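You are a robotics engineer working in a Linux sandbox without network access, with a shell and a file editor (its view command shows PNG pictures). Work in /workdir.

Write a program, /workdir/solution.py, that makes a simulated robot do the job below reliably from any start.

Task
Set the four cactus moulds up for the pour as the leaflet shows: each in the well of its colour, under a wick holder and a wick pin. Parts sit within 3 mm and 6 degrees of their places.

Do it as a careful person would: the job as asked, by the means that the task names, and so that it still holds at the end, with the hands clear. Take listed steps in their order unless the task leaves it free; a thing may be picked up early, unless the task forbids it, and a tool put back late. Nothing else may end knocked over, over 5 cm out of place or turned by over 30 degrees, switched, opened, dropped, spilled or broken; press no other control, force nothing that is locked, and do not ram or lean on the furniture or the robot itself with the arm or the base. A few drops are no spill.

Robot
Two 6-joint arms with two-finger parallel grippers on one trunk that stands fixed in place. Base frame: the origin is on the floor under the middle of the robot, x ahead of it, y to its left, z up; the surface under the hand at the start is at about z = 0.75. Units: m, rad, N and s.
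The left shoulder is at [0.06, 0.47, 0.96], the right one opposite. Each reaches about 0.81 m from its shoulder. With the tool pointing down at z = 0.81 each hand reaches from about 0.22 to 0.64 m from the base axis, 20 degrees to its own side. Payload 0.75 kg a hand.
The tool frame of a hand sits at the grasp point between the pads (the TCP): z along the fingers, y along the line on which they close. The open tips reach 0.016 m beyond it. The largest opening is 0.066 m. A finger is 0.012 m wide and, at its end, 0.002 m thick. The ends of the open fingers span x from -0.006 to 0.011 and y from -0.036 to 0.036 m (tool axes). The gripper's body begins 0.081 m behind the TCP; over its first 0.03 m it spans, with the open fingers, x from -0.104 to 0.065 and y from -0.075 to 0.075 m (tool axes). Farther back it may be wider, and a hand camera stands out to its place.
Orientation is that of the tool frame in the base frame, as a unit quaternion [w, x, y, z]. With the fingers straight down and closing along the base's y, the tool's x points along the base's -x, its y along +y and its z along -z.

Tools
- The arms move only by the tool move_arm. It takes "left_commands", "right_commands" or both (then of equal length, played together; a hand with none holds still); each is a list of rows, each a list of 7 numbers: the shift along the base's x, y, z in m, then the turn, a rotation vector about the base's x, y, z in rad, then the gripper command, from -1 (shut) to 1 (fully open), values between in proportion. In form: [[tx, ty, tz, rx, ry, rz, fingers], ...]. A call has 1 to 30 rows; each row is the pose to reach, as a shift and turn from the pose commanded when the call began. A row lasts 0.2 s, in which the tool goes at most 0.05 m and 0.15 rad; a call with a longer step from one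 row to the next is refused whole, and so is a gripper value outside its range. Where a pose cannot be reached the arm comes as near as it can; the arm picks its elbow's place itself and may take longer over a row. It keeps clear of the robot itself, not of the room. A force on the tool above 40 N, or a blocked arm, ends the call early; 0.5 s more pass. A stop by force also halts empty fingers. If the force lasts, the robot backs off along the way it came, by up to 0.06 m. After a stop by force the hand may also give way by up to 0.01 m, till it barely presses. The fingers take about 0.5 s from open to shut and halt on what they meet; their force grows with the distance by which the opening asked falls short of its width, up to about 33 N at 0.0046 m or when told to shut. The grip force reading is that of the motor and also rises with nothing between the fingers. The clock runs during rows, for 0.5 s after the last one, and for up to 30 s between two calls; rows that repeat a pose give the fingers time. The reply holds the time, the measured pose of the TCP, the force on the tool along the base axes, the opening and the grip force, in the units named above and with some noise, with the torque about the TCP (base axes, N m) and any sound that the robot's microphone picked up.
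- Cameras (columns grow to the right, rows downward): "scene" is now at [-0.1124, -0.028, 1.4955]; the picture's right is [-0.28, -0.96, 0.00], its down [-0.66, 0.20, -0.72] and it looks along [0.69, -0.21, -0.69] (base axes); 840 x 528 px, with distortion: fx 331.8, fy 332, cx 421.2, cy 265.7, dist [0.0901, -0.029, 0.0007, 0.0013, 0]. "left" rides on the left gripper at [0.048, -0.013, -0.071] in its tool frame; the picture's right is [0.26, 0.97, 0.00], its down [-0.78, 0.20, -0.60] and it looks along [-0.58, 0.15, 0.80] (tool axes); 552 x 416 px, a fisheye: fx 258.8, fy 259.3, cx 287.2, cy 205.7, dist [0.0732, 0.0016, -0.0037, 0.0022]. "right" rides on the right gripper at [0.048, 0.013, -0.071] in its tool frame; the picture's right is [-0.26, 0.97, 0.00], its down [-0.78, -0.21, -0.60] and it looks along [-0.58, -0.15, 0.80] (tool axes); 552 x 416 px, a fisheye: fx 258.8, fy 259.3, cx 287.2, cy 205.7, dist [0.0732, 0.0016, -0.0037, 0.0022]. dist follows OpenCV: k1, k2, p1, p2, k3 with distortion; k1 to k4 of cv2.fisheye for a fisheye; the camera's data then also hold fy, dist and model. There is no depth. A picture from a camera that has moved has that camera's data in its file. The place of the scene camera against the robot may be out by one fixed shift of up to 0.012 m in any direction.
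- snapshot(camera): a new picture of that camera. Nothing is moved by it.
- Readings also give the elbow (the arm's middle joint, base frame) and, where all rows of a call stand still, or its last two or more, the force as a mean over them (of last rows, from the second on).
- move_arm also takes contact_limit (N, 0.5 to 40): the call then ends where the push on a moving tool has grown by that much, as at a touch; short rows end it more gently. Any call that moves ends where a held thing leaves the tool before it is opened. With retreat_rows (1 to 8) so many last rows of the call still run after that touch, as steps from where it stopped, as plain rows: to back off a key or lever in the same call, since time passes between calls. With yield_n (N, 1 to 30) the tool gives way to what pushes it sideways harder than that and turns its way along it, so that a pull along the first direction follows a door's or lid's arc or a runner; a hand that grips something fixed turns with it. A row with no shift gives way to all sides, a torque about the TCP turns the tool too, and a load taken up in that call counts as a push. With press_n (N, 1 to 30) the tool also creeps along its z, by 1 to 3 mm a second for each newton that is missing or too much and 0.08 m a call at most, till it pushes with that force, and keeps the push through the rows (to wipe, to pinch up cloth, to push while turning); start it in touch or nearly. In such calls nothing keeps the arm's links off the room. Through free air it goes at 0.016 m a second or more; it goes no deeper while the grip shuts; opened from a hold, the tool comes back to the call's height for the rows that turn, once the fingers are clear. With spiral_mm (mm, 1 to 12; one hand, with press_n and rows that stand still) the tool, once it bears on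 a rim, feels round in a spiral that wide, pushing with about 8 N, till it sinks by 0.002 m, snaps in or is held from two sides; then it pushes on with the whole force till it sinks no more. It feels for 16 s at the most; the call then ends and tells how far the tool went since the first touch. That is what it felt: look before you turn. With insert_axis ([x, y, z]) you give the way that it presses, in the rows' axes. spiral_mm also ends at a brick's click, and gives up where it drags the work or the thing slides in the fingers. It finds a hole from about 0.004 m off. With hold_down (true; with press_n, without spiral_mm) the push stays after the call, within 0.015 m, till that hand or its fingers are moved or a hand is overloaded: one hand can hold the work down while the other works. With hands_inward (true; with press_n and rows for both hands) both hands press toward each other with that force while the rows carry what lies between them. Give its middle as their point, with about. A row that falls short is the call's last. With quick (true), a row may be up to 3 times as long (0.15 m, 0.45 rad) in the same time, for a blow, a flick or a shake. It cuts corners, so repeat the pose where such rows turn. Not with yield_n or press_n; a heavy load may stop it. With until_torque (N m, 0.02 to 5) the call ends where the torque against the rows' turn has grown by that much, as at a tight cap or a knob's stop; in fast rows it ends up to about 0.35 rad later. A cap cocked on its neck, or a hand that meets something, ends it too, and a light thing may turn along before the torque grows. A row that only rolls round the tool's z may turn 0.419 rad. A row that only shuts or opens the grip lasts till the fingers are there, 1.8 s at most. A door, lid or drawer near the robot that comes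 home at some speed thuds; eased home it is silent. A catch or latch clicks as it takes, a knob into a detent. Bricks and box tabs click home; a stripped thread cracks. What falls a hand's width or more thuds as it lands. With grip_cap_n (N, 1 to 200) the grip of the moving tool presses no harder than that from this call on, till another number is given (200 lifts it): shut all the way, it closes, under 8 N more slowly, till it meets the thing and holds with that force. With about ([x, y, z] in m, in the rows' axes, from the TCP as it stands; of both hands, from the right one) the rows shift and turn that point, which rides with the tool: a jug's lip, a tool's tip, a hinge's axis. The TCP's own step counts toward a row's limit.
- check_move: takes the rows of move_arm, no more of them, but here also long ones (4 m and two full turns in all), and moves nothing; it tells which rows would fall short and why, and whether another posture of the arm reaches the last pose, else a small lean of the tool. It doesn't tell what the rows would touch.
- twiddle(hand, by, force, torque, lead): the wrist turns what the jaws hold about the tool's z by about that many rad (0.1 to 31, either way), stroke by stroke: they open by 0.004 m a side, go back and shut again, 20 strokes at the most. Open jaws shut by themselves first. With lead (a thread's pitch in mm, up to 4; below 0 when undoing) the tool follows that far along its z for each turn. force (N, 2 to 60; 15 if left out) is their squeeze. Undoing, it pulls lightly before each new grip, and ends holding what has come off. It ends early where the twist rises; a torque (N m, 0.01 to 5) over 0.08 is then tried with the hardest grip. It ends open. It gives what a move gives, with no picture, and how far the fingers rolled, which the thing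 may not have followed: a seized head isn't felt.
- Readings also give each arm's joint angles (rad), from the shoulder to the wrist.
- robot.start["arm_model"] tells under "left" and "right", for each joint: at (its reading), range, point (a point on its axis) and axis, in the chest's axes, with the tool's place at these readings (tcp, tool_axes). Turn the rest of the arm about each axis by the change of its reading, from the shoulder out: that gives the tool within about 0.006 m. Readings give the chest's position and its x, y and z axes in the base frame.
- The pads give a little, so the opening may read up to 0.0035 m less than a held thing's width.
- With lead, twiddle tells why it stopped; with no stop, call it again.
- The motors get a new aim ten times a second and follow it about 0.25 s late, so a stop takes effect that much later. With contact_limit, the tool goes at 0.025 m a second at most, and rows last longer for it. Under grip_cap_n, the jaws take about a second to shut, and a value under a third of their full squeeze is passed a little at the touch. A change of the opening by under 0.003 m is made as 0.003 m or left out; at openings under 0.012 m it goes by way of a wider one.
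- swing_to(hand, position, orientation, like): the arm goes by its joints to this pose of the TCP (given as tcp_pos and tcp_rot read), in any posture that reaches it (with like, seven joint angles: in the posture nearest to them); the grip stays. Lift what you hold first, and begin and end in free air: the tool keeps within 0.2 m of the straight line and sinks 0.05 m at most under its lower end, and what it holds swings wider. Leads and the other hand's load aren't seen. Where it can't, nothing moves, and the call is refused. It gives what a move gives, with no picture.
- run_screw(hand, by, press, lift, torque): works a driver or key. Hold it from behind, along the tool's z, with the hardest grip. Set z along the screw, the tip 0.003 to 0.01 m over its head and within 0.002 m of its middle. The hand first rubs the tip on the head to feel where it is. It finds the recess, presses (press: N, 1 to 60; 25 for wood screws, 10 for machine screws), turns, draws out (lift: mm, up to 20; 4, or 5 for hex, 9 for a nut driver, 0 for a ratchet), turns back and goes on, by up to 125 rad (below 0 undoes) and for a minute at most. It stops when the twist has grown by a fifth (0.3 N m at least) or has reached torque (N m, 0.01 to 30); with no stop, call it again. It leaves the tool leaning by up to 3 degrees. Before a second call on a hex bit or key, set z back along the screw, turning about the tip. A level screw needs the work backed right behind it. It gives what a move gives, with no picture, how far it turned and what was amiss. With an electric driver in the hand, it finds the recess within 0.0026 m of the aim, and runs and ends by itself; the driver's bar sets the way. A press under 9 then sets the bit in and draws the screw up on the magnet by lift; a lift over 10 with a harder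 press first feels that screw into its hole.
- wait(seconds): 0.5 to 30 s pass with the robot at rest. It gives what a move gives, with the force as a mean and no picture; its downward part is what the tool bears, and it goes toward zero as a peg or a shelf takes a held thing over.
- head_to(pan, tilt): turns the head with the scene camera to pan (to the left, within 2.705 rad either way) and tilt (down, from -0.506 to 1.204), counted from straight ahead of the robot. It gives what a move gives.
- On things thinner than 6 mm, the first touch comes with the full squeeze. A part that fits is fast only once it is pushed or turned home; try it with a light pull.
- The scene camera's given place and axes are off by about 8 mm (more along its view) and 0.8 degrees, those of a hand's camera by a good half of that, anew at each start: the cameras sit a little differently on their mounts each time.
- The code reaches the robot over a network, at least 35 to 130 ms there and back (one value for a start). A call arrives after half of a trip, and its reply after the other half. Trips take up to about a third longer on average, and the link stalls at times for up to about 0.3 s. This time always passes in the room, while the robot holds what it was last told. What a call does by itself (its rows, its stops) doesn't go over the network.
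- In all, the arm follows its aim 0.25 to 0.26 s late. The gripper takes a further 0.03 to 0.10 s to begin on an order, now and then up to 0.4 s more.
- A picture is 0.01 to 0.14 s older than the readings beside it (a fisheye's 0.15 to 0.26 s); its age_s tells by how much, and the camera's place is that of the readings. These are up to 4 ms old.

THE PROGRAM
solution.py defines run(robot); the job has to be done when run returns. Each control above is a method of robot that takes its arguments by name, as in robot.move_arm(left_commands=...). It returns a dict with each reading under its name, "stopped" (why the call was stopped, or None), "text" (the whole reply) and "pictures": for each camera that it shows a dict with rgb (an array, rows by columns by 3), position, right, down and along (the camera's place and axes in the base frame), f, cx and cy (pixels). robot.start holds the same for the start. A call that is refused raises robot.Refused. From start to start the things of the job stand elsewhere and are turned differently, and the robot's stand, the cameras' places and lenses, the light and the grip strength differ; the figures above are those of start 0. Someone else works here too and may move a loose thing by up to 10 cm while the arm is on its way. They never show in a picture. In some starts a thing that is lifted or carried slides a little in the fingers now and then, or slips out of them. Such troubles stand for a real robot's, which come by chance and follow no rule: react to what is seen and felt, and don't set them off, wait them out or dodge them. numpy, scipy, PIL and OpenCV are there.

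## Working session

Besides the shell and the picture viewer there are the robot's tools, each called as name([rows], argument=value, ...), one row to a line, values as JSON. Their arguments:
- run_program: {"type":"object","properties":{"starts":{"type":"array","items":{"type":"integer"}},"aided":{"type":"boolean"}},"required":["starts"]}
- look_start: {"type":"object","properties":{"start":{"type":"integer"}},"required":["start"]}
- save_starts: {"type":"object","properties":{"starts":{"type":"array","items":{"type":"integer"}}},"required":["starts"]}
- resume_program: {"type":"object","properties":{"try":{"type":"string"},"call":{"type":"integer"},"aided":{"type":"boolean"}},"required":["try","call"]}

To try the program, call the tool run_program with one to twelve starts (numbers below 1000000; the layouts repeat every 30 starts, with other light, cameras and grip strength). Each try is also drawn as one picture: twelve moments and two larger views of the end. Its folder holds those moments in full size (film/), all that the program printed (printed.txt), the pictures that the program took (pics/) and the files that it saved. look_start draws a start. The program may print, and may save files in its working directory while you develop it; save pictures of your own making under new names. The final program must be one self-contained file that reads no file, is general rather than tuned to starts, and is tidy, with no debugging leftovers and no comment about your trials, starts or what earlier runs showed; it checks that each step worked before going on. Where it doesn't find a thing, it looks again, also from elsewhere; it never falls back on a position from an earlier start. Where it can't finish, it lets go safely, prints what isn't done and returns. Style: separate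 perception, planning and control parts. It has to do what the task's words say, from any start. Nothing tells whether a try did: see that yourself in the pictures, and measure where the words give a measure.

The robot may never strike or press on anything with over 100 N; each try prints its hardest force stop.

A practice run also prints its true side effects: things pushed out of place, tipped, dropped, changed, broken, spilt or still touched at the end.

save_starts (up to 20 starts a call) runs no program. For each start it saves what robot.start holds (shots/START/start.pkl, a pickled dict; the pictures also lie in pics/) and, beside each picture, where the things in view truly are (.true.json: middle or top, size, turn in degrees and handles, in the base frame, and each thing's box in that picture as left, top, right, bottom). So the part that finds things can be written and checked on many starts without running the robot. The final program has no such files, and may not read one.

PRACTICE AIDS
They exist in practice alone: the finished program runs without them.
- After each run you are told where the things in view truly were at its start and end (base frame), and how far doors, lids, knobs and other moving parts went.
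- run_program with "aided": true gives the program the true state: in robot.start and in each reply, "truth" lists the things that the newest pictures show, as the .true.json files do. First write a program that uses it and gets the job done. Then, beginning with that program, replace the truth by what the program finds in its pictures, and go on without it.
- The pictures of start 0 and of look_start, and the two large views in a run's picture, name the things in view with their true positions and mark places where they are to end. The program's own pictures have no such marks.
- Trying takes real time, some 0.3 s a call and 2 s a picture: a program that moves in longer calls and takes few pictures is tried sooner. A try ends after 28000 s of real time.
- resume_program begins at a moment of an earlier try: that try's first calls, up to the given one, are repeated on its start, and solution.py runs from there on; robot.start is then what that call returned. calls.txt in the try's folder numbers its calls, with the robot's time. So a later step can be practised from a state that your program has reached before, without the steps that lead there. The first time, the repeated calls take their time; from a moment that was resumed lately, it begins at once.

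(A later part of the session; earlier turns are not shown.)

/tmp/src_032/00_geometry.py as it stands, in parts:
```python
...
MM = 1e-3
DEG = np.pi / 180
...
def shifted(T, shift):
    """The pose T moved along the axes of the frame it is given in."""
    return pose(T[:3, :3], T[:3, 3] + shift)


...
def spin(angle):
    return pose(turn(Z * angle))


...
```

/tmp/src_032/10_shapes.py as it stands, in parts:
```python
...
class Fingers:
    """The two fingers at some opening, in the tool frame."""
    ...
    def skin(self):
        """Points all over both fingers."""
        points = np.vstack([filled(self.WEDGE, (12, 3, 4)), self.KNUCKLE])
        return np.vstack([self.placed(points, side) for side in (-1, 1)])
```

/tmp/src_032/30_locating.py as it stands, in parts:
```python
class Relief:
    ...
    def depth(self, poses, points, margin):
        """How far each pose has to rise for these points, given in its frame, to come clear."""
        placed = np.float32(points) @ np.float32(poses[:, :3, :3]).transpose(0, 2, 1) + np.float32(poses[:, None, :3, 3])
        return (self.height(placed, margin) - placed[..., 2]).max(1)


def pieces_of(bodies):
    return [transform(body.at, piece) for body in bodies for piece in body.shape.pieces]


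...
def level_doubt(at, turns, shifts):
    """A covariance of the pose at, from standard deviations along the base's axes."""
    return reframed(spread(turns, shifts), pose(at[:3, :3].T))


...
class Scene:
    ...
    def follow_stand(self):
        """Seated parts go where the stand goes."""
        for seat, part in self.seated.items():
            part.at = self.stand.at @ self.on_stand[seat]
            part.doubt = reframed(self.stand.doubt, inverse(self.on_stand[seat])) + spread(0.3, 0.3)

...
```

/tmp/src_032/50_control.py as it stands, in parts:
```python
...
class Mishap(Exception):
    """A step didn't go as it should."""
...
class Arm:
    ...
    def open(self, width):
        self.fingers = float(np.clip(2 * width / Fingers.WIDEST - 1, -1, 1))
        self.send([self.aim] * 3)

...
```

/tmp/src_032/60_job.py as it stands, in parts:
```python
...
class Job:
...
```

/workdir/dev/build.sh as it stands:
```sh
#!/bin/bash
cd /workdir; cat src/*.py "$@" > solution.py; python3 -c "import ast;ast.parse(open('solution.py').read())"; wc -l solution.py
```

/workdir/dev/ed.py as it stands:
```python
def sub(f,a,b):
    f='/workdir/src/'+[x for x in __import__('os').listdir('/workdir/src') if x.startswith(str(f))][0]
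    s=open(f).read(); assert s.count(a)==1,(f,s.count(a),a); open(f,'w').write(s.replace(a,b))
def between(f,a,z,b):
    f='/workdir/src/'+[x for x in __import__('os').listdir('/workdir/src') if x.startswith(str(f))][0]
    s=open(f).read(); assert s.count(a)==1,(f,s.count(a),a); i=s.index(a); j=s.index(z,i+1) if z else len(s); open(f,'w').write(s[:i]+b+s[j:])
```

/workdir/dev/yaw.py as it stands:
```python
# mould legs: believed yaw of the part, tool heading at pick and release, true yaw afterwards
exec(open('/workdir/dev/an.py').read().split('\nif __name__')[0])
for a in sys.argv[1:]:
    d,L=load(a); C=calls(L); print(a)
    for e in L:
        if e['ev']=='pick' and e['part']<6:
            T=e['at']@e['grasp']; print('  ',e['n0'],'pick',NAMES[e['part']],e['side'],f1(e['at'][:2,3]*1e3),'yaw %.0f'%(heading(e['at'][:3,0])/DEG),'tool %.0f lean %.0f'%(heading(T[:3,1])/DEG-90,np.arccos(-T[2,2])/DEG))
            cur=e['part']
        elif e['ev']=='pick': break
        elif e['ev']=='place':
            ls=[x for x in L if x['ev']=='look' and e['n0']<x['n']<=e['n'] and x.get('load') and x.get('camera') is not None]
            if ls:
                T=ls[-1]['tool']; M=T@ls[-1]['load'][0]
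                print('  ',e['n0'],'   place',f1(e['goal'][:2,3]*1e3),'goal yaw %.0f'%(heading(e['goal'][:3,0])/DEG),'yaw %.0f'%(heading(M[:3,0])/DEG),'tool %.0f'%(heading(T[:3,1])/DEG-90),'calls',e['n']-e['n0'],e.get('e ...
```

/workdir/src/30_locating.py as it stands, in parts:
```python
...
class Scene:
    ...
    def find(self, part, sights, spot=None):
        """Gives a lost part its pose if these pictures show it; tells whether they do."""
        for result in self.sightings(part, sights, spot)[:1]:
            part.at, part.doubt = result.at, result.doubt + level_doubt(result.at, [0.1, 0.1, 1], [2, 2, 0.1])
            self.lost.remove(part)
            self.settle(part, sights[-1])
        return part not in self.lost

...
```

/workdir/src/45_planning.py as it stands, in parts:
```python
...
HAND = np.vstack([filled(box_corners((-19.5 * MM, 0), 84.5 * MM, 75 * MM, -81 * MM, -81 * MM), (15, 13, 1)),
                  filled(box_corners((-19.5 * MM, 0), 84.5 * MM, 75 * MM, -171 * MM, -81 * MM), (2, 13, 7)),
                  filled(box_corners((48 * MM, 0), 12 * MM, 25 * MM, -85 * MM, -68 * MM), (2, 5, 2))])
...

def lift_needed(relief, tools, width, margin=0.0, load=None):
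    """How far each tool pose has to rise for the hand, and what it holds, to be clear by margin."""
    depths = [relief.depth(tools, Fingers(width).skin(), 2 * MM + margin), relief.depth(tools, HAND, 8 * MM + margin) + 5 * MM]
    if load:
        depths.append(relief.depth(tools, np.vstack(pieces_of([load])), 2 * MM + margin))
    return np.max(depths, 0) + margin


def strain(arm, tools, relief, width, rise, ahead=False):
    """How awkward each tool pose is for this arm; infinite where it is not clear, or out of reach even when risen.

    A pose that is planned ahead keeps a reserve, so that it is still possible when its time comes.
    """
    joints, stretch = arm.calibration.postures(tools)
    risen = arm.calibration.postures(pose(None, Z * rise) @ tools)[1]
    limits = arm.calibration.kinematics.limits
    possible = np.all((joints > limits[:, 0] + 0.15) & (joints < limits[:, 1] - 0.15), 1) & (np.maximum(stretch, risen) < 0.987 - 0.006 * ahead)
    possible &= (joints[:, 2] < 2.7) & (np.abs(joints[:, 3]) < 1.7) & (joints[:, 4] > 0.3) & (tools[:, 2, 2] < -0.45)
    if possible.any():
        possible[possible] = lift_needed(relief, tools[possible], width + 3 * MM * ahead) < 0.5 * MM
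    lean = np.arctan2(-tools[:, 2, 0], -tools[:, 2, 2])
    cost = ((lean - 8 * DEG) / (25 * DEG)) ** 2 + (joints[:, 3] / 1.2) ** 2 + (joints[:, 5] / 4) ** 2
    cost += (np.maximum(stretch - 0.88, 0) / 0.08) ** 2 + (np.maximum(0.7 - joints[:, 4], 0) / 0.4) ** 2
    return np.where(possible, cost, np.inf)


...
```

```bash
cd /workdir; export OMP_NUM_THREADS=1; cat > /tmp/e1.py <<'E'
exec(open('/workdir/dev/ed.py').read())
sub('45','''def lift_needed(relief, tools, width, margin=0.0, load=None):
    """How far each tool pose has to rise for the hand, and what it holds, to be clear by margin."""
    depths = [relief.depth(tools, Fingers(width).skin(), 2 * MM + margin), relief.depth(tools, HAND, 8 * MM + margin) + 5 * MM]
    if load:
        depths.append(relief.depth(tools, np.vstack(pieces_of([load])), 2 * MM + margin))
''','''def lift_needed(relief, tools, width, margin=0.0, load=None, aside=2 * MM):
    """How far each tool pose has to rise for the hand, and what it holds, to be clear by margin, and sideways by aside more."""
    aside += margin
    depths = [relief.depth(tools, Fingers(width).skin(), aside), relief.depth(tools, HAND, aside + 6 * MM) + 5 * MM]
    if load:
        depths.append(relief.depth(tools, np.vstack(pieces_of([load])), aside))
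''')
sub('45','''lift_needed(relief, tools[possible], width + 3 * MM * ahead) < 0.5 * MM''','''lift_needed(relief, tools[possible], width, aside=(4 if ahead else 2) * MM) < 0.5 * MM''')
E
python3 /tmp/e1.py; python3 dev/t3.py
```

```text
0 [0.415, -0.07] MpuL8/-67>-67~82@-107,73 MpuR8/45>45~84 MyeL8/-45>-45~83@-107,73 MyeR8/45>45~84 MblL16/-45>-45~92 MpiL8/-45>-45~86 HpiR27/0>0~96 HblR8/0>0~91 HyeR0/0>0~84 HpuR0/0>0~75 PpiR16/59>59~95 PblR8/59>59~89 PyeR0/45>45~84 PpuR0/29>29~75 t 0.7
1 [0.465, -0.07] MpuL8/-45>-45~87@-107,73 MpuR8/45>45~88 MyeL8/-45>-45~87@-107,73 MyeR8/45>45~88 MblL8/-67>-67~82@-107,105 MblR16/45>45~89 MpiL8/-45>-45~92 HpiR8/0>100~84@-107,41 HpiL16/-80>0~90T HblR16/0>0~93 HyeR8/0>0~86 HpuR8/0>0~78 PpiR27/75>75~95 PblR16/59>59~90 PyeR8/45>45~85 PpuR8/45>45~77 t 2.0
2 [0.415, -0.02] MpuL8/-67>-67~80@-107,41 MpuR8/45>45~86 MyeL22/-45>-45~93 MblL8/-45>-45~90 MpiL8/-45>-45~80 HpiR8/0>80~82@-107,9 HpiL8/-100>180~88 HblR16/0>0~95 HyeR8/0>0~87 HpuR8/0>0~77 PpiR27/-75>59~95T PblR16/75>75~91 PyeR8/59>59~85 PpuR0/29>29~81 t 1.6
3 [0.415, -0.12] MpuR16/45>45~94 MyeL8/-45>-45~85@-107,105 MyeR8/45>45~81 MblL8/-67>-67~80@-107,137 MblR8/45>45~86 MpiL8/-45>-45~93 HpiR8/0>0~95 HblR0/0>0~87 HyeR0/0>0~78 HpuR0/0>0~70 PpiR8/59>59~93 PblR8/75>75~83 PyeR0/29>29~79 PpuR0/14>14~71 t 0.7
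4 [0.515, -0.22] MpuR16/45>45~88 MyeR27/22>22~93 MblR31/22>22~95 MpiL16/-45>-45~89@-107,233 MpiR16/45>45~89 HpiR8/0>0~93 HblR8/0>0~85 HyeR8/0>0~79 HpuR8/0>0~74 PpiR8/45>45~93 PblR8/29>29~85 PyeR8/14>14~79 PpuR8/14>14~74 t 0.5
6 [0.515, -0.12] MpuL8/-45>-45~91@-140,105 MpuR8/45>45~87 MyeL16/-45>-45~88@-140,105 MyeR8/45>45~87 MblL8/-45>-45~86@-140,137 MblR16/45>45~90 MpiL22/-45>-45~95 HpiR8/0>119~85@-107,41 HpiL31/-60>0~96T HblR16/0>0~92 HyeR8/0>0~87 HpuR8/0>0~80 PpiR22/45>45~95 PblR16/59>59~90 PyeR8/29>29~87 PpuR8/29>29~80 t 1.8
10 [0.465, -0.12] MpuL8/-45>-45~82@-140,137 MpuR8/45>45~87 MyeL8/-45>-45~89@-107,105 MyeR8/45>45~85 MblL8/-45>-45~82@-140,137 MblR8/45>45~88 MpiL16/-45>-45~93 HpiR16/0>0~97 HblR8/0>0~90 HyeR8/0>0~81 HpuR8/0>0~73 PpiR16/59>59~93 PblR8/45>45~89 PyeR8/45>45~80 PpuR8/45>45~73 t 0.9
17 [0.465, -0.22] MpuR8/45>45~88 MyeR16/45>45~93 MblR16/45>45~96 MpiL8/-45>-45~88@-107,233 MpiR8/45>45~89 HpiR8/0>0~87 HblR8/0>0~79 HyeR8/0>0~72 HpuR8/0>0~66 PpiR8/45>45~86 PblR8/45>45~78 PyeR8/29>29~71 PpuR8/29>29~66 t 0.5
22 [0.465, -0.02] MpuL8/-45>-45~89@-107,9 MpuR8/45>45~86 MyeL8/-45>-45~89@-107,9 MyeR8/45>45~91 MblL8/-45>-45~95 MpiL8/-22>-22~86 HpiR8/0>100~87@-107,9 HpiL8/-80>180~94 HblR27/0>0~96 HyeR8/0>0~92 HpuR8/0>0~83 PpiL40/-75>-75~96 PblR22/75>75~94 PyeR8/45>45~91 PpuR8/45>45~82 t 1.8
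27 [0.465, -0.17] MpuR16/45>45~90 MyeR27/22>22~95 MblL8/-45>-45~87@-107,169 MblR8/45>45~87 MpiL27/-22>-22~95 HpiR8/0>0~93 HblR8/0>0~84 HyeR8/0>0~76 HpuR8/0>0~69 PpiR8/45>45~92 PblR8/45>45~83 PyeR8/45>45~76 PpuR8/29>29~69 t 0.5
28 [0.415, -0.17] MpuR8/45>45~91 MyeR16/45>45~94 MblL8/-67>-67~78@-107,201 MblR8/45>45~88 MpiL16/-45>-45~95 HpiR8/0>0~88 HblR0/0>0~82 HyeR0/0>0~73 HpuR0/0>0~66 PpiR8/75>75~87 PblR0/29>29~82 PyeR0/14>14~74 PpuR0/14>14~67 t 0.5
```

```bash
cd /workdir; export OMP_NUM_THREADS=1; for s in 501 504 506 507 510 511 512; do echo == $s; python3 dev/drops.py 032_start$s 0 130 | grep -B1 -A3 MISHAP; done; cat dev/x5.py
```

```text
== 501
78 pick Mye right tilt 0 lean 7
87 MISHAP a part isn't where it was
98   hints Mpi left [-29.2 315.6 20.5]
104   find Mpi [-28.6 315.6 20.5]t0 z-85 x0 | M[-29.0 314.0 20.0]t0 y-90 M[-108.0 108.0 20.0]t0 y-90
104 pick Mye right tilt 0 lean 7
== 504
30 pick Mpu right tilt 0 lean 7
37 MISHAP a part isn't where it was
44   hints Mpu right [-109.2 72.7 20.1]
53   find Mpu [-108.7 74.7 20.1]t0 z-21 x0 | M[-109.0 73.0 20.0]t0 y-89
53 pick Mpu right tilt 0 lean 7
== 506
30 pick Mpu right tilt 0 lean 8
38 MISHAP a part isn't where it was
45   hints Mpu right [-103 127.2 20]
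57   find Mpu [-102.6 126.3 20.1]t0 z-17 x4 | M[-103.0 126.0 20.0]t0 y-86
57 pick Mpu right tilt 0 lean 15
== 507
48 pick Mye right tilt 0 lean 26
53 MISHAP a part isn't where it was
61   hints Mye right [-37.9 257.9 20.1] [-37.9 256.9 21.1]
70   find Mye [-38.0 258.1 20.1]t0 z1 x0 | M[-38.0 257.0 20.0]t0 y-90
70 pick Mye left tilt 0 lean 8
== 510
33 pick Mpu right tilt 0 lean 7
40 MISHAP a part isn't where it was
47   hints Mpu right [-108.9 73.4 21.1]
56   find Mpu [-107.8 74.7 20.1]t0 z-76 x0 | M[-108.0 74.0 20.0]t0 y-89
56 pick Mpu right tilt 0 lean 7
== 511
10 pick Mpu left tilt 0 lean 7
13 MISHAP a part isn't where it was
20   hints Mpu left [-154.3 190.6 20] [50.8 -67.5 69]
29   find Mpu [-154.8 190.7 20.9]t1 z19 x0 | M[-154.0 190.0 20.0]t0 y-90
29 pick Mpu right tilt 1 lean 20
35 MISHAP a part isn't where it was
42   hints Mpu right [-154.2 189.6 21] [-154.2 189.6 21]
52   find Mpu [-154.6 190.0 20.1]t0 z-16 x0 
52 pick Mpu right tilt 0 lean 21
== 512
30 pick Mpu right tilt 0 lean 7
38 MISHAP a part isn't where it was
45   hints Mpu right [-107.9 97.3 21.1] [-107.9 97.3 20.1]
54   find Mpu [-107.0 98.4 20.1]t0 z-56 x0 | M[-108.0 98.0 20.0]t0 y-90
54 pick Mpu right tilt 0 lean 15


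# ---- experiment: each mould slips out once on its way to the well
SEATS[:] = SEATS[:4]
Job.LEGS_PER_SEAT, Job.SEARCHES, Job.INSPECTIONS = 10, 1, 1
below = lambda seat: []


class _Dropper:
    def __init__(self, robot):
        self._r, self.start, self.Refused = robot, robot.start, robot.Refused
        self.rng = np.random.default_rng(int(abs(robot.start["right_tcp_pos"][0]) * 1e4 + abs(robot.start["left_force"][0]) * 1e3))
        self.goal, self.done = None, []

    def __getattr__(self, name):
        return getattr(self._r, name)

    def move_arm(self, **kw):
        job = self.job
        key = "left_commands" if "left_commands" in kw else "right_commands"
        rows = np.array(kw[key])
        if self.goal is None or not job.load:
            return self._r.move_arm(**kw)
        arm = job.busy
        near = np.linalg.norm((transform(arm.tool, arm.load.at[:3, 3]) + rows[:, :3] - self.goal)[:, :2], axis=1) < self.within
        if not near.any() or np.ptp(rows[:, :2], axis=0).max() < 0.01:
            return self._r.move_arm(**kw)
        k = near.argmax()
        rows = np.vstack([rows, rows[-1:], rows[-1:], rows[-1:]])[:min(k + 3, 30)]
        rows[min(k, 27):, 6] = 1
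        self.goal = None
        self._r.move_arm(**{key: rows.tolist()})
        reply = self._r.wait(seconds=0.5)
        aim = pose(turn(rows[-1, 3:6]) @ arm.aim[:3, :3], arm.aim[:3, 3] + rows[-1, :3])
        now = arm.read_pose(reply)
        row = [*(now - aim)[:3, 3], *turn_vector(now[:3, :3] @ aim[:3, :3].T), -1]
        reply = dict(self._r.move_arm(**{key: [row] * 6}))
        reply["stopped"] = "DROP"
        return reply


_place = Job.place


def _marking(self, arm, where, entry):
    robot = self.robot
    if entry and arm.load.part not in robot.done:
        robot.done.append(arm.load.part)
        robot.goal, robot.within = where()[:3, 3], robot.rng.uniform(0.015, 0.14)
    return _place(self, arm, where, entry)


Job.place = _marking


def run(robot):
    robot = _Dropper(robot)
    robot.job = job = Job(robot)
    job.finish(job.work())
```

```bash
cd /workdir; export OMP_NUM_THREADS=1; python3 dev/an.py show 032_start511 20 62; python3 dev/an.py pics 032_start511 2 1.2 29 35 52 57
```

```text
20 # examine 
21  mv l   F [-36.2 -44.5 -50.8] err [-1.5 0.9 -0.6] 0.4° w 66.0 F [0.3 0.2 1.2]
22  mv l   F [1.5 -0.9 -4.9] err [0.1 -0.0 -0.7] 0.2° w 66.0 F [-1.3 0.2 0.6]
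24 look [0.0 0.2 -0.0] 0.3° board:100 stand:79 
25  mv l   F [0.0 0.0 7.6] err [-0.3 0.9 -0.1] 0.3° w 66.0 F [0.2 0.3 -2.2]
26  mv l   F [-17.8 3.7 0.1] err [0.8 -0.7 1.2] 0.2° w 66.0 F [-1.7 2.7 0.7]
27  mv l   F [-0.8 0.7 -7.9] err [0.4 -0.5 1.0] 0.3° w 66.0 F [0.9 -1.0 1.4]
29 look [0.5 0.1 -0.4] 0.4° board:97 stand:100 
29 find Mpu True [305.0 139.6 759.9][0.2 0.1 10.0]
--- pick Mpu right [305.0 139.6 759.9] lean 20
30  mv l   F [-0.1 368.5 173.7] err [-0.2 -0.3 0.4] 0.4° w 66.0 F [-1.6 -0.4 -1.7]
31 swing_to None
33  mv r   F [10.3 643.7 -182.6] err [0.1 -0.4 1.3] 0.1° w 66.0 F [-2.1 -5.5 -0.7]
35 look [3.2 1.8 1.0] 0.4° board:100 stand:95 Mpu:19 
35 MISHAP a part isn't where it was
35 # recover 
36  mv r g   [0.0 0.0 30.0] err [-0.1 0.4 2.8] 0.4° w 66.0 F [1.7 3.3 -2.2]
37 swing_to None
39 look [0.4 0.1 0.3] 0.1° board:100 stand:91 
===== ('Mould', 'purple')
39 # search 
40  mv r   F [-12.6 -45.6 29.5] err [-0.1 -0.6 -0.9] 0.1° w 66.0 F [2.0 5.4 0.2]
42 look [0.5 -0.1 0.2] 0.2° board:96 stand:84 
42 # examine 
43  mv r   F [16.4 18.3 -45.7] err [-0.4 -1.1 -2.3] 0.2° w 66.0 F [0.3 0.9 1.1]
44  mv r   F [0.4 1.1 -5.8] err [0.0 -0.8 -1.3] 0.4° w 66.0 F [-1.1 -2.2 1.1]
46 look [-0.7 -0.3 -0.4] 0.1° board:100 stand:90 
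47  mv r   F [0.0 0.0 20.0] err [0.8 0.1 1.7] 0.3° w 66.0 F [0.4 1.3 -1.0]
49  mv r   F [-22.2 -4.9 -1.7] err [0.4 0.8 1.5] 0.2° w 66.0 F [-1.7 -3.2 -0.1]
50  mv r   F [-0.4 -0.8 -22.9] err [0.4 0.4 1.2] 0.3° w 66.0 F [-0.6 -0.1 2.5]
52 look [-0.5 0.5 0.3] 0.8° board:87 stand:36 
52 find Mpu True [305.8 139.4 759.0][0.0 -0.0 10.0]
--- pick Mpu right [305.8 139.4 759.0] lean 21
54  mv r   F [14.3 30.7 -12.3] err [0.8 2.1 0.3] 0.4° w 66.0 F [-1.8 -5.7 0.1]
56 look [0.2 -0.2 -0.0] 0.3° board:100 stand:91 Mye:56 
57  mv r   F [-0.6 -1.6 -28.2] err [0.5 -0.5 0.7] 0.2° w 66.0 F [0.1 0.4 1.3]
58 look [0.1 0.3 -0.4] 0.2° board:100 stand:50 Mye:54 
59  mv r g F [-0.7 0.2 -17.3] err [0.7 -0.2 0.3] 0.2° w 66.0 F [0.9 0.5 1.1]
60 look [-0.2 0.1 0.0] 0.2° board:100 
61 shut w 46.0 f 11.1
62 look [0.1 -0.3 -0.0] 0.1° board:100 load:86 dload [0.0 -0.0 -0.0 0.6 0.1 -0.4] E[0.0 -0.3 -0.0] t0
63  mv r g   [0.0 0.0 26.4] err [-2.0 -1.1 -2.9] 0.6° w 46.0 F [0.5 0.3 -2.3]
```

View /workdir/v/a.png

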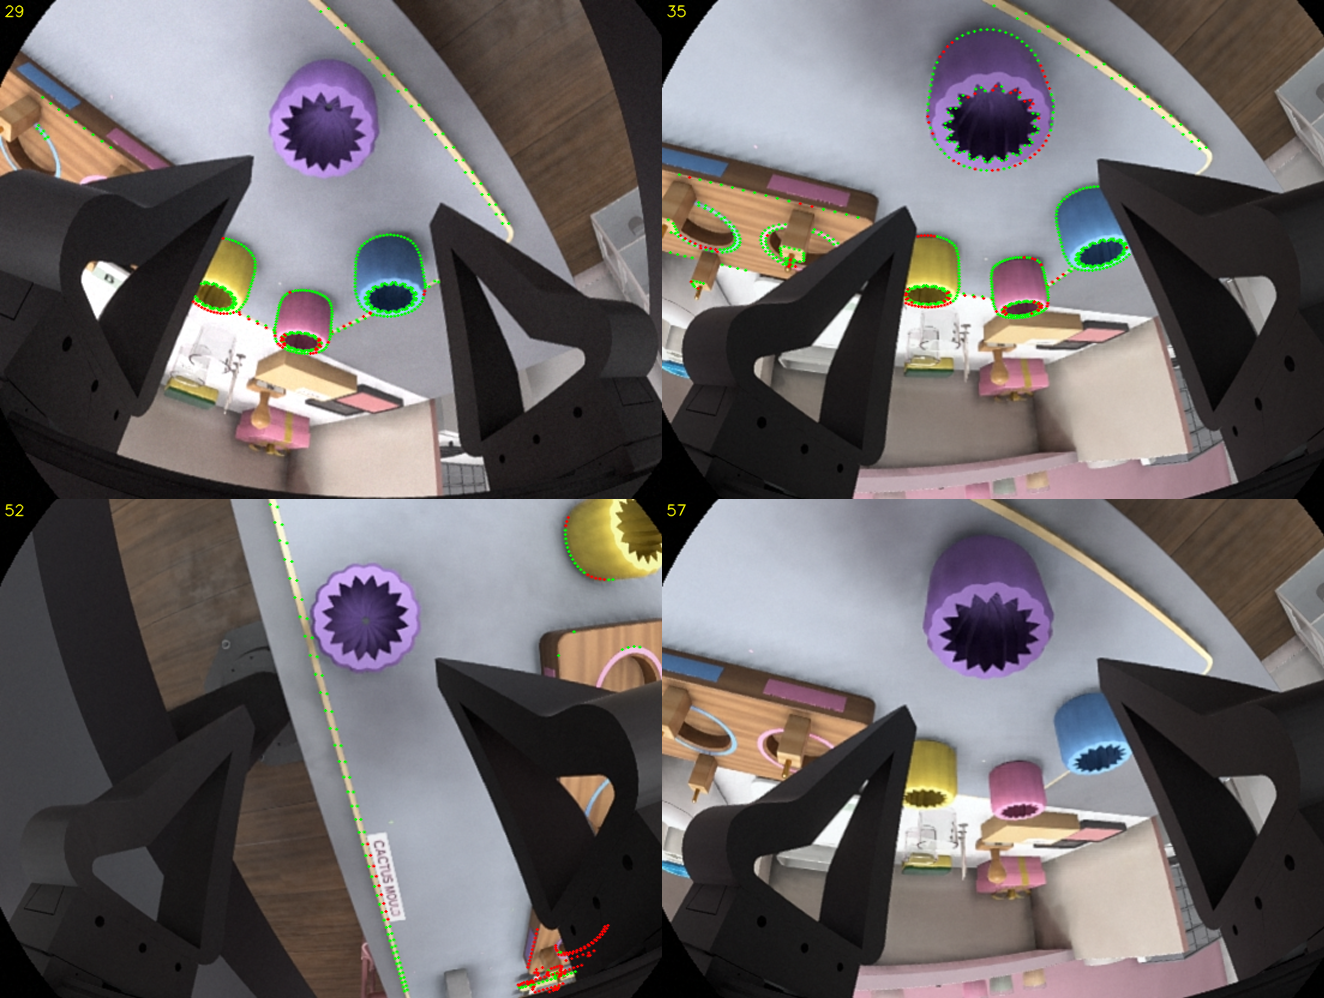

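```bash
cd /workdir; export OMP_NUM_THREADS=1; cat > /tmp/e1.py <<'E'
exec(open('/workdir/dev/ed.py').read())
sub('30','''result.doubt + level_doubt(result.at, [0.1, 0.1, 1], [2, 2, 0.1])''','''result.doubt + level_doubt(result.at, [0.7, 0.7, 1], [2, 2, 1])''')
E
python3 /tmp/e1.py; cat > dev/x6.py <<'E'


# ---- experiment: the stand is believed to be elsewhere, now and then
_rng = [None]
_place6 = Job.place


def _shifting(self, arm, where, entry):
    if _rng[0] is None:
        _rng[0] = np.random.default_rng(int(abs(self.robot.start["right_tcp_pos"][0]) * 1e4 + abs(self.robot.start["left_force"][0]) * 1e3))
        self.when = [int(_rng[0].integers(0, 4)), int(_rng[0].integers(4, 8)), int(_rng[0].integers(8, 12))]
    rng, scene = _rng[0], self.scene
    if entry and len(scene.seated) in self.when:
        self.when.remove(len(scene.seated))
        size, angle = rng.uniform(0.01, 0.09), rng.uniform(0.6, 1.4) * np.pi
        shift = [size * np.cos(angle), np.clip(size * np.sin(angle), -0.03, 0.03), 0]
        scene.stand.at = shifted(scene.stand.at @ spin(rng.uniform(-8, 8) * DEG), shift)
        scene.follow_stand()
        Mishap("SHIFT %d %d" % (shift[0] * 1e3, shift[1] * 1e3))
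    return _place6(self, arm, where, entry)


Job.place = _shifting
E
dev/build.sh dev/x6.py dev/hook.py
```

```text
2357 solution.py
```

run_program(starts=[544,565,567,550], aided=true)

```text
start 544: the program ran to its end; ended at 744 s after 492 calls; force stops 0; side effects: none; picture: runs/033_start544/film.png
truly, at the start (base frame, m): pink cactus mould middle [0.515, 0.085, 0.779], turned -90.0 degrees; three-hole wick holder middle [0.515, -0.43, 0.773], turned -90.0 degrees; wick pin middle [0.385, -0.39, 0.792], turned -90.0 degrees; blue cactus mould middle [0.415, 0.085, 0.779], turned -90.0 degrees; three-hole wick holder middle [0.515, -0.47, 0.773], turned -90.0 degrees; wick pin middle [0.385, -0.44, 0.792], turned -90.0 degrees; yellow cactus mould middle [0.515, -0.003, 0.779], turned -90.0 degrees; three-hole wick holder middle [0.515, -0.51, 0.773], turned -90.0 degrees; wick pin middle [0.385, -0.49, 0.792], turned -90.0 degrees; purple cactus mould middle [0.415, -0.003, 0.779], turned -90.0 degrees; three-hole wick holder middle [0.515, -0.55, 0.773], turned -90.0 degrees; wick pin middle [0.385, -0.54, 0.792], turned -90.0 degrees; cactus mould board middle [0.455, -0.22, 0.778], turned -90.0 degrees; mould stand middle [0.515, -0.22, 0.789], turned -90.0 degrees; seven-cup succulent mould middle [0.661, -0.263, 0.836], turned -80.0 degrees; kitchen scale tare button middle [0.639, -0.13, 0.769], slid to -0.0 (shut 0.0, open 0.002)
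truly, at the end (base frame, m): pink cactus mould middle [0.515, -0.1, 0.787], turned -90.0 degrees; three-hole wick holder middle [0.514, -0.1, 0.81], turned -90.0 degrees; wick pin middle [0.515, -0.1, 0.799], turned -90.0 degrees; blue cactus mould middle [0.514, -0.181, 0.787], turned -108.0 degrees; three-hole wick holder middle [0.514, -0.181, 0.81], turned -90.0 degrees; wick pin middle [0.514, -0.181, 0.799], turned -93.0 degrees; yellow cactus mould middle [0.514, -0.259, 0.787], turned -135.0 degrees; three-hole wick holder middle [0.515, -0.26, 0.81], turned -90.0 degrees; wick pin middle [0.514, -0.26, 0.799], turned -95.0 degrees; purple cactus mould middle [0.515, -0.34, 0.787], turned -90.0 degrees; three-hole wick holder middle [0.515, -0.34, 0.81], turned -90.0 degrees; wick pin middle [0.514, -0.34, 0.799], turned -91.0 degrees; cactus mould board middle [0.455, -0.22, 0.778], turned -90.0 degrees; mould stand middle [0.515, -0.22, 0.789], turned -90.0 degrees
truly, parts that move: kitchen scale tare button slides from 0 (shut) to 2 (open) mm: -0 at the start, -0 to -0 on the way, -0 at the end; tool case lid turns from 0 (shut) to 100 (open) degrees: -0 at the start, -0 to -0 on the way, -0 at the end
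227 advance: right camera doesn't show kit where it should be
304 advance: right camera doesn't show kit where it should be
445 advance: right camera doesn't show kit where it should be
calls 492 cpu 50 mishaps 6

start 565: the program ran to its end; ended at 770 s after 501 calls; force stops 0; side effects: none; picture: runs/033_start565/film.png
truly, at the start (base frame, m): pink cactus mould middle [0.515, 0.085, 0.779], turned -90.0 degrees; three-hole wick holder middle [0.515, -0.43, 0.773], turned -90.0 degrees; wick pin middle [0.385, -0.39, 0.792], turned -90.0 degrees; blue cactus mould middle [0.415, 0.085, 0.779], turned -90.0 degrees; three-hole wick holder middle [0.515, -0.47, 0.773], turned -90.0 degrees; wick pin middle [0.385, -0.44, 0.792], turned -90.0 degrees; yellow cactus mould middle [0.515, -0.003, 0.779], turned -90.0 degrees; three-hole wick holder middle [0.515, -0.51, 0.773], turned -90.0 degrees; wick pin middle [0.385, -0.49, 0.792], turned -90.0 degrees; purple cactus mould middle [0.415, -0.003, 0.779], turned -90.0 degrees; three-hole wick holder middle [0.515, -0.55, 0.773], turned -90.0 degrees; wick pin middle [0.385, -0.54, 0.792], turned -90.0 degrees; cactus mould board middle [0.455, -0.22, 0.778], turned -90.0 degrees; mould stand middle [0.515, -0.22, 0.789], turned -90.0 degrees
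truly, at the end (base frame, m): pink cactus mould middle [0.516, -0.1, 0.787], turned -90.0 degrees; three-hole wick holder middle [0.515, -0.101, 0.81], turned -90.0 degrees; wick pin middle [0.515, -0.1, 0.799], turned -90.0 degrees; blue cactus mould middle [0.516, -0.18, 0.787], turned -92.0 degrees; three-hole wick holder middle [0.515, -0.181, 0.81], turned -90.0 degrees; wick pin middle [0.515, -0.181, 0.799], turned -67.0 degrees; yellow cactus mould middle [0.514, -0.26, 0.787], turned -90.0 degrees; three-hole wick holder middle [0.515, -0.26, 0.81], turned -90.0 degrees; wick pin middle [0.514, -0.26, 0.799], turned -93.0 degrees; purple cactus mould middle [0.515, -0.34, 0.787], turned -90.0 degrees; three-hole wick holder middle [0.515, -0.34, 0.81], turned -90.0 degrees; wick pin middle [0.515, -0.34, 0.799], turned -91.0 degrees; cactus mould board middle [0.455, -0.22, 0.778], turned -90.0 degrees; mould stand middle [0.515, -0.22, 0.789], turned -90.0 degrees
truly, parts that move: kitchen scale tare button slides from 0 (shut) to 2 (open) mm: -0 at the start, -0 to -0 on the way, -0 at the end; tool case lid turns from 0 (shut) to 100 (open) degrees: -0 at the start, -0 to -0 on the way, -0 at the end
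182 advance: hand doesn't come to part
202 advance: right camera doesn't show kit where it should be
359 advance: right camera doesn't show kit where it should be
418 advance: right camera doesn't show kit where it should be
calls 501 cpu 51 mishaps 7

start 567: the program ran to its end; ended at 996 s after 607 calls; force stops 0; side effects: none; picture: runs/033_start567/film.png
truly, at the start (base frame, m): pink cactus mould middle [0.465, 0.135, 0.779], turned -90.0 degrees; three-hole wick holder middle [0.465, -0.38, 0.773], turned -90.0 degrees; wick pin middle [0.335, -0.34, 0.792], turned -90.0 degrees; blue cactus mould middle [0.365, 0.135, 0.779], turned -90.0 degrees; three-hole wick holder middle [0.465, -0.42, 0.773], turned -90.0 degrees; wick pin middle [0.335, -0.39, 0.792], turned -90.0 degrees; yellow cactus mould middle [0.465, 0.047, 0.779], turned -90.0 degrees; three-hole wick holder middle [0.465, -0.46, 0.773], turned -90.0 degrees; wick pin middle [0.335, -0.44, 0.792], turned -90.0 degrees; purple cactus mould middle [0.365, 0.047, 0.779], turned -90.0 degrees; three-hole wick holder middle [0.465, -0.5, 0.773], turned -90.0 degrees; wick pin middle [0.335, -0.49, 0.792], turned -90.0 degrees; cactus mould board middle [0.405, -0.17, 0.778], turned -90.0 degrees; mould stand middle [0.465, -0.17, 0.789], turned -90.0 degrees; seven-cup succulent mould middle [0.611, -0.213, 0.836], turned -80.0 degrees; kitchen scale tare button middle [0.589, -0.08, 0.769], slid to -0.0 (shut 0.0, open 0.002)
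truly, at the end (base frame, m): pink cactus mould middle [0.465, -0.05, 0.787], turned -90.0 degrees; three-hole wick holder middle [0.464, -0.05, 0.81], turned -90.0 degrees; wick pin middle [0.465, -0.05, 0.799], turned -89.0 degrees; blue cactus mould middle [0.465, -0.13, 0.787], turned -90.0 degrees; three-hole wick holder middle [0.464, -0.13, 0.81], turned -90.0 degrees; wick pin middle [0.465, -0.13, 0.799], turned -55.0 degrees; yellow cactus mould middle [0.465, -0.211, 0.787], turned -90.0 degrees; three-hole wick holder middle [0.465, -0.211, 0.81], turned -90.0 degrees; wick pin middle [0.464, -0.211, 0.799], turned -89.0 degrees; purple cactus mould middle [0.465, -0.291, 0.787], turned -90.0 degrees; three-hole wick holder middle [0.465, -0.291, 0.81], turned -90.0 degrees; wick pin middle [0.464, -0.291, 0.799], turned -93.0 degrees; cactus mould board middle [0.405, -0.17, 0.778], turned -90.0 degrees; small flower mould middle [0.584, -0.683, 0.756], turned -65.0 degrees; flat daisy mould middle [0.623, -0.611, 0.755], turned -77.0 degrees; ink pad middle [0.65, 0.395, 0.758], turned -90.0 degrees
truly, parts that move: kitchen scale tare button slides from 0 (shut) to 2 (open) mm: -0 at the start, -0 to -0 on the way, -0 at the end; tool case lid turns from 0 (shut) to 100 (open) degrees: -0 at the start, -0 to -0 on the way, -0 at the end
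77 advance: a part isn't where it was
115 advance: hand doesn't come to part
138 advance: right camera doesn't show kit where it should be
360 advance: right camera doesn't show kit where it should be
443 advance: right arm stopped: stopped in row 11 (right hand): he
473 advance: a part isn't where it was
548 advance: right camera doesn't show kit where it should be
calls 607 cpu 72 mishaps 10

start 550: the program ran to its end; ended at 1296 s after 755 calls; force stops 0; side effects: none; picture: runs/033_start550/film.png
truly, at the start (base frame, m): pink cactus mould middle [0.465, 0.185, 0.779], turned -90.0 degrees; three-hole wick holder middle [0.465, -0.33, 0.773], turned -90.0 degrees; wick pin middle [0.335, -0.29, 0.792], turned -90.0 degrees; blue cactus mould middle [0.365, 0.185, 0.779], turned -90.0 degrees; three-hole wick holder middle [0.465, -0.37, 0.773], turned -90.0 degrees; wick pin middle [0.335, -0.34, 0.792], turned -90.0 degrees; yellow cactus mould middle [0.465, 0.097, 0.779], turned -90.0 degrees; three-hole wick holder middle [0.465, -0.41, 0.773], turned -90.0 degrees; wick pin middle [0.335, -0.39, 0.792], turned -90.0 degrees; purple cactus mould middle [0.365, 0.097, 0.779], turned -90.0 degrees; three-hole wick holder middle [0.465, -0.45, 0.773], turned -90.0 degrees; wick pin middle [0.335, -0.44, 0.792], turned -90.0 degrees; cactus mould board middle [0.405, -0.12, 0.778], turned -90.0 degrees; mould stand middle [0.465, -0.12, 0.789], turned -90.0 degrees; seven-cup succulent mould middle [0.611, -0.163, 0.836], turned -80.0 degrees; brown mailer box middle [0.602, 0.3, 0.763], turned -88.0 degrees
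truly, at the end (base frame, m): pink cactus mould middle [0.466, 0.0, 0.787], turned -90.0 degrees; three-hole wick holder middle [0.466, -0.001, 0.81], turned -90.0 degrees; wick pin middle [0.464, -0.081, 0.799], turned -90.0 degrees; blue cactus mould middle [0.465, -0.081, 0.787], turned -90.0 degrees; three-hole wick holder middle [0.465, -0.081, 0.81], turned -90.0 degrees; wick pin middle [0.464, -0.241, 0.799], turned -90.0 degrees; yellow cactus mould middle [0.465, -0.161, 0.787], turned -89.0 degrees; three-hole wick holder middle [0.465, -0.161, 0.81], turned -90.0 degrees; wick pin middle [0.465, -0.001, 0.799], turned -90.0 degrees; purple cactus mould middle [0.464, -0.24, 0.787], turned -90.0 degrees; three-hole wick holder middle [0.465, -0.241, 0.81], turned -90.0 degrees; wick pin middle [0.465, -0.161, 0.799], turned -91.0 degrees; small flower mould middle [0.584, -0.633, 0.756], turned -65.0 degrees; cactus mould middle [0.587, -0.688, 0.769], turned -90.0 degrees; flat daisy mould middle [0.623, -0.561, 0.755], turned -77.0 degrees; ink pad middle [0.65, 0.445, 0.758], turned -90.0 degrees
truly, parts that move: kitchen scale tare button slides from 0 (shut) to 2 (open) mm: -0 at the start, -0 to -0 on the way, -0 at the end; tool case lid turns from 0 (shut) to 100 (open) degrees: -0 at the start, -0 to -0 on the way, -0 at the end; heat dial turns from 0 (shut) to 252 (open) degrees: 0 at the start, 0 to 0 on the way, 0 at the end
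175 advance: right camera doesn't show kit where it should be
386 advance: right camera doesn't show kit where it should be
393 advance: a part isn't where it was
719 advance: right camera doesn't show kit where it should be
calls 755 cpu 97 mishaps 7
```

```bash
cd /workdir; export OMP_NUM_THREADS=1; python3 dev/yaw.py 033_start544 033_start565;  python3 dev/t10.py 033_start544; python3 dev/drops.py 033_start550 370 730 | cut -c1-150 | head -70
```

```text
033_start544
   11 pick Mpu right [412.3 -3.0] yaw -1 tool 44 lean 16
   27    place [505.5 -342.5] goal yaw -1 yaw -1 tool 44 calls 21 
   48 pick Mye right [512.3 -5.0] yaw -1 tool 21 lean 27
   61    place [507.5 -262.0] goal yaw -1 yaw -46 tool -28 calls 28 
   89 pick Mbl right [413.3 85.3] yaw -1 tool 21 lean 31
   105    place [509.4 -182.6] goal yaw -1 yaw -24 tool 1 calls 51 
   156 pick Mpi left [514.1 82.9] yaw -1 tool -46 lean 16
   173    place [403.9 13.5] goal yaw 0 yaw 0 tool -45 calls 9 
   182 pick Mpi right [404.8 13.2] yaw 0 tool 45 lean 16
   199    place [510.4 -102.7] goal yaw -1 yaw -2 tool 43 calls 23 
033_start565
   11 pick Mpu right [433.1 -4.3] yaw -1 tool 44 lean 16
   26    place [529.0 -342.6] goal yaw -1 yaw -1 tool 44 calls 23 
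   49 pick Mye right [533.6 -5.3] yaw -1 tool 44 lean 22
   62    place [530.6 -262.6] goal yaw -1 yaw -1 tool 44 calls 15 
   77 pick Mbl left [434.3 84.2] yaw -1 tool -46 lean 8
   91    place [393.4 12.8] goal yaw 0 yaw -0 tool -45 calls 9 
   100 pick Mbl right [392.3 13.7] yaw -0 tool 45 lean 16
   116    place [531.1 -182.6] goal yaw -1 yaw -1 tool 44 calls 21 
   137 pick Mpi left [534.7 82.7] yaw -1 tool -46 lean 16
   151    place [425.4 12.4] goal yaw 0 yaw -0 tool -45 calls 9 
   160 pick Mpi right [425.5 13.0] yaw 0 tool 45 lean 16
   186 pick Mpi right [425.1 13.6] yaw 0 tool 45 lean 16
   210    place [531.8 -102.3] goal yaw -1 yaw -1 tool 45 calls 24 
033_start544 27 Mpu right lean 15 stretch 0.692 risen 0.717 r40 0.701 [0.2 0.5 1.8 0.2 0.6 -0.7] lift 4.9 cost inf
033_start544 37 Mpu right lean 20 stretch 0.672 risen 0.698 r40 0.681 [0.2 0.5 1.9 0.3 0.5 -0.9] lift 0.1 cost 0.6
033_start544 61 Mye right lean 27 stretch 0.671 risen 0.693 r40 0.678 [0.5 0.5 1.9 -0.1 0.3 0.1] lift -7.4 cost inf
033_start544 73 Mye right lean 35 stretch 0.627 risen 0.646 r40 0.632 [0.5 0.5 2.0 -0.8 0.1 0.9] lift -6.8 cost inf
033_start544 105 Mbl right lean 30 stretch 0.719 risen 0.737 r40 0.725 [0.6 0.6 1.7 -0.4 0.3 0.6] lift -5.1 cost 1.9
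033_start544 119 Mbl right lean 42 stretch 0.659 risen 0.671 r40 0.661 [0.7 0.6 1.9 -1.8 0.2 1.9] lift 0.3 cost inf
033_start544 136 Mbl right lean 46 stretch 0.643 risen 0.652 r40 0.644 [0.6 0.6 1.9 -2.4 0.2 2.5] lift 2.7 cost inf
033_start544 199 Mpi right lean 16 stretch 0.875 risen 0.896 r40 0.883 [0.7 0.8 1.2 -0.0 0.8 -0.1] lift -3.9 cost 0.1
033_start544 411 P1 right lean 8 stretch 0.783 risen 0.814 r40 0.795 [0.5 0.6 1.5 -0.0 0.9 -0.1] lift -8.9 cost 0.0
369 place [0.0 -120.1 49.0] tilt 0
382 pick P0 right tilt 0 lean 15
386 MISHAP the right camera doesn't show the kit where it should be
390 pick P0 right tilt 0 lean 16
393 MISHAP a part isn't where it was
401   hints P0 right [-8.4 -134.8 54.6] [-3.4 21.2 55.8] [-132.7 -174 53.7]
409   find P0 - | 
418   find P0 - 
427   find P0 - 
431   hints P0 scene [-129.4 -221.6 53.6] [-129.2 -173.6 53.7] [-44.9 -106 55.7]
441   find P0 - 
450   find P0 - 
455   hints P0 right [-128.8 -222 53.6] [-132.9 -170 53.7] [-9.4 18.3 55.8]
460   hints P0 right [-5 -137.5 54.6]
465   hints P0 right [18.6 -136.9 54.6] [-5.4 -136.9 54.6] [-13.4 -148.9 54.6]
474   find P0 - 
479   hints P0 right
482   hints P0 right [-9.8 23.8 55.8] [53.9 100.1 28.8] [54 76.1 28.8]
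495   find P0 - 
500   hints P0 left [-129.3 -160.5 53.7] [57.5 136.3 28.9] [57.6 108.3 28.9]
515   find P0 - 
521   hints P0 right
526   hints P0 right
529   hints P0 right [-50.2 52.2 60.9] [-14.2 48.3 60.9] [-14.1 28.3 60.9]
535   find P0 - 
541   find P0 - 
544   hints P0 right [-30.1 52.8 60.9] [-6.2 104.8 54.9] [45.8 128.9 60.9]
550   find P0 - 
563   find P0 - 
568   hints P0 left [-30.5 53.5 28.9]
579   find P0 - 
584   hints P0 left
587   hints P0 left
590   hints P0 left
590 pick P3 right tilt 0 lean 16
603 place [0.2 119.6 9.5] tilt 0
623   hints P2 right [-130.6 -174.1 53.9] [-134.5 -222.1 53.8]
631   find P2 [-130.1 -170.6 32.9]t0 z-29 x0 
631 pick P2 right tilt 0 lean 7
643 place [-0.1 39.6 9.4] tilt 0
658 pick P1 right tilt 0 lean 8
670 place [-0.5 -40.0 10.0] tilt 0
695   hints P0 right [-129.6 -221.9 53.7] [-6.3 22.5 55.8]
704   find P0 [-130.1 -221.5 32.7]t0 z-36 x2 
704 pick P0 right tilt 0 lean 7
715 place [-0.2 -120.5 9.7] tilt 0
715 MISHAP SHIFT -22 -30
719 MISHAP the right camera doesn't show the kit where it should be
725 # calibrate
```

```bash
cd /workdir; export OMP_NUM_THREADS=1; python3 dev/an.py show 033_start565 163 195 | cut -c1-170; python3 dev/an.py show 033_start567 96 128 | cut -c1-170
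```

```text
164 swing_to None
166  mv r   F [117.2 531.2 -184.1] err [-0.2 0.5 1.2] 0.2° w 58.2 F [-2.1 -2.9 -0.1]
168 look [-0.5 -0.1 0.0] 0.1° board:100 stand:87 
169  mv r   F [0.8 0.1 -29.2] err [0.2 1.3 2.4] 0.6° w 66.1 F [0.2 0.3 1.8]
170 look [0.0 0.2 -0.1] 0.1° board:97 stand:87 
171  mv r g F [-0.4 -1.5 -19.3] err [-1.7 -3.2 -5.0] 1.0° w 66.1 F [-2.6 -3.0 0.9]
172 look [-0.3 -0.1 -0.1] 0.1° board:100 stand:71 
173  mv r   F [2.0 3.4 13.1] err [1.9 2.4 3.7] 0.1° w 66.1 F [2.4 0.8 -1.9]
174  mv r g F [-1.9 -2.4 -11.7] err [0.9 0.7 3.9] 0.5° w 66.1 F [1.2 1.7 2.0]
175 look [0.1 0.3 -0.1] 0.1° board:100 stand:79 
176  mv r   F [-1.1 -0.9 4.2] err [-1.2 -0.9 -4.1] 0.5° w 66.1 F [0.1 1.8 -2.3]
177  mv r g F [1.2 0.9 -3.9] err [-0.3 0.3 3.7] 0.1° w 66.1 F [-0.9 -2.1 -0.2]
178 look [0.2 0.0 -0.1] 0.1° board:100 stand:79 
179  mv r   F [0.1 -0.3 4.5] err [-0.9 -2.0 -2.6] 0.6° w 66.1 F [-0.2 0.3 -2.4]
180  mv r g F [0.9 2.0 -5.4] err [0.6 0.8 3.4] 0.2° w 66.1 F [-1.0 -0.8 0.9]
181 look [-0.1 -0.0 0.0] 0.0° board:96 stand:79 
182  mv r   F [-0.5 -0.7 4.5] err [-0.7 -1.4 -2.8] 0.6° w 66.1 F [0.3 -0.1 -2.1]
182 MISHAP the hand doesn't come to the part
182 # recover 
183  mv r g   [0.0 0.0 30.0] err [-0.4 -0.4 -0.9] 0.2° w 66.1 F [1.1 0.8 -1.7]
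184 swing_to None
186 look [-0.1 0.0 0.0] 0.1° board:100 stand:91 
===== ('Mould', 'pink')
--- pick Mpi right [425.1 13.6 759.2] lean 15
187  mv r   F [0.7 1.2 8.5] err [-0.6 0.1 0.7] 0.3° w 66.1 F [1.1 1.0 -1.8]
189 look [-0.2 0.2 0.1] 0.0° board:100 stand:86 
190  mv r   F [0.5 -0.5 -29.2] err [-1.2 -1.5 -1.5] 0.2° w 66.1 F [0.1 -0.2 0.5]
191 look [0.0 0.2 -0.1] 0.1° board:100 stand:85 
192  mv r g F [1.1 1.3 -15.3] err [0.1 -0.4 -1.0] 0.3° w 66.1 F [-2.1 -4.0 0.7]
193 look [-0.0 -0.1 0.0] 0.0° board:96 stand:76 
194 shut w 46.2 f 9.5
195 look [0.1 0.0 0.1] 0.0° board:100 stand:75 load:86 dload [0.2 -0.1 -0.1 -0.2 0.0 0.3] E[-1.2 -1.0 0.7] t0
196  mv r g   [0.0 0.0 26.4] err [-0.0 0.1 -1.9] 0.3° w 46.2 F [0.8 0.2 -3.3]
97 swing_to None
99  mv r   F [89.9 568.9 -186.3] err [-0.1 -0.5 1.4] 0.4° w 65.9 F [-3.7 -5.8 -0.4]
101 look [0.0 -0.0 -0.3] 0.3° board:100 stand:87 
102  mv r   F [0.2 0.5 -29.1] err [-1.7 0.5 -0.7] 0.2° w 65.9 F [0.9 1.5 0.9]
103 look [0.4 -0.4 -0.1] 0.1° board:94 stand:91 
104  mv r g F [1.2 -0.1 -16.3] err [-1.3 0.0 -1.3] 0.3° w 65.9 F [-0.7 -1.1 1.4]
105 look [0.1 -0.0 -0.3] 0.1° stand:69 Mbl:38 
106  mv r   F [1.1 -0.1 9.6] err [-0.0 0.4 1.4] 0.1° w 65.9 F [0.2 0.2 -2.3]
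107  mv r g F [0.0 -0.4 -9.4] err [-0.1 -0.4 2.2] 0.4° w 65.9 F [0.6 2.1 1.6]
108 look [0.0 0.2 -0.1] 0.0° stand:82 Mbl:56 
109  mv r   F [0.0 0.2 5.9] err [1.1 0.1 -1.8] 0.2° w 65.9 F [-1.0 -1.2 -1.9]
110  mv r g F [-1.1 -0.1 -6.2] err [0.8 0.4 2.1] 0.6° w 65.9 F [1.3 1.0 1.5]
111 look [0.2 -0.1 0.2] 0.1° stand:79 Mbl:45 
112  mv r   F [-1.1 -0.2 5.7] err [1.2 1.1 0.4] 0.3° w 65.9 F [1.9 4.8 -1.3]
113  mv r g F [-1.2 -1.1 -8.4] err [-1.1 -1.4 -4.0] 0.5° w 65.9 F [-3.0 -4.7 0.6]
114 look [0.2 -0.1 -0.3] 0.0° stand:66 Mbl:33 
115  mv r   F [0.8 1.5 12.3] err [0.7 0.1 1.0] 0.2° w 65.9 F [1.3 0.1 -1.9]
115 MISHAP the hand doesn't come to the part
115 # recover 
116  mv r g   [0.0 0.0 30.0] err [0.5 0.3 0.3] 0.2° w 65.9 F [1.7 2.4 -1.2]
117 swing_to None
119 look [-0.5 0.1 0.1] 0.2° board:90 stand:87 
===== ('Mould', 'yellow')
--- pick Mye right [394.1 52.0 759.0] lean 15
120  mv r   F [-0.5 -0.9 4.6] err [0.0 0.2 -0.0] 0.3° w 65.9 F [0.9 0.3 -2.0]
122 look [-0.1 0.1 -0.1] 0.0° board:100 stand:87 
123  mv r   F [0.3 -0.4 -28.6] err [-1.4 0.1 -0.4] 0.4° w 65.9 F [-1.2 -1.4 1.4]
124 look [0.1 -0.1 0.1] 0.1° board:88 stand:91 
125  mv r g F [1.3 0.1 -16.7] err [0.3 -0.1 -1.7] 0.3° w 65.9 F [-2.4 -2.6 1.0]
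126 look [0.5 -0.2 -0.3] 0.1° stand:81 Mbl:42 
127  mv r   F [-0.8 0.3 10.0] err [1.4 -1.3 1.0] 0.2° w 65.9 F [3.1 4.8 -1.1]
128  mv r g F [-1.4 1.3 -9.0] err [0.6 -0.5 0.7] 0.1° w 65.9 F [0.7 -0.6 1.0]
129 look [0.1 0.1 0.2] 0.1° stand:87 Mbl:39 
```

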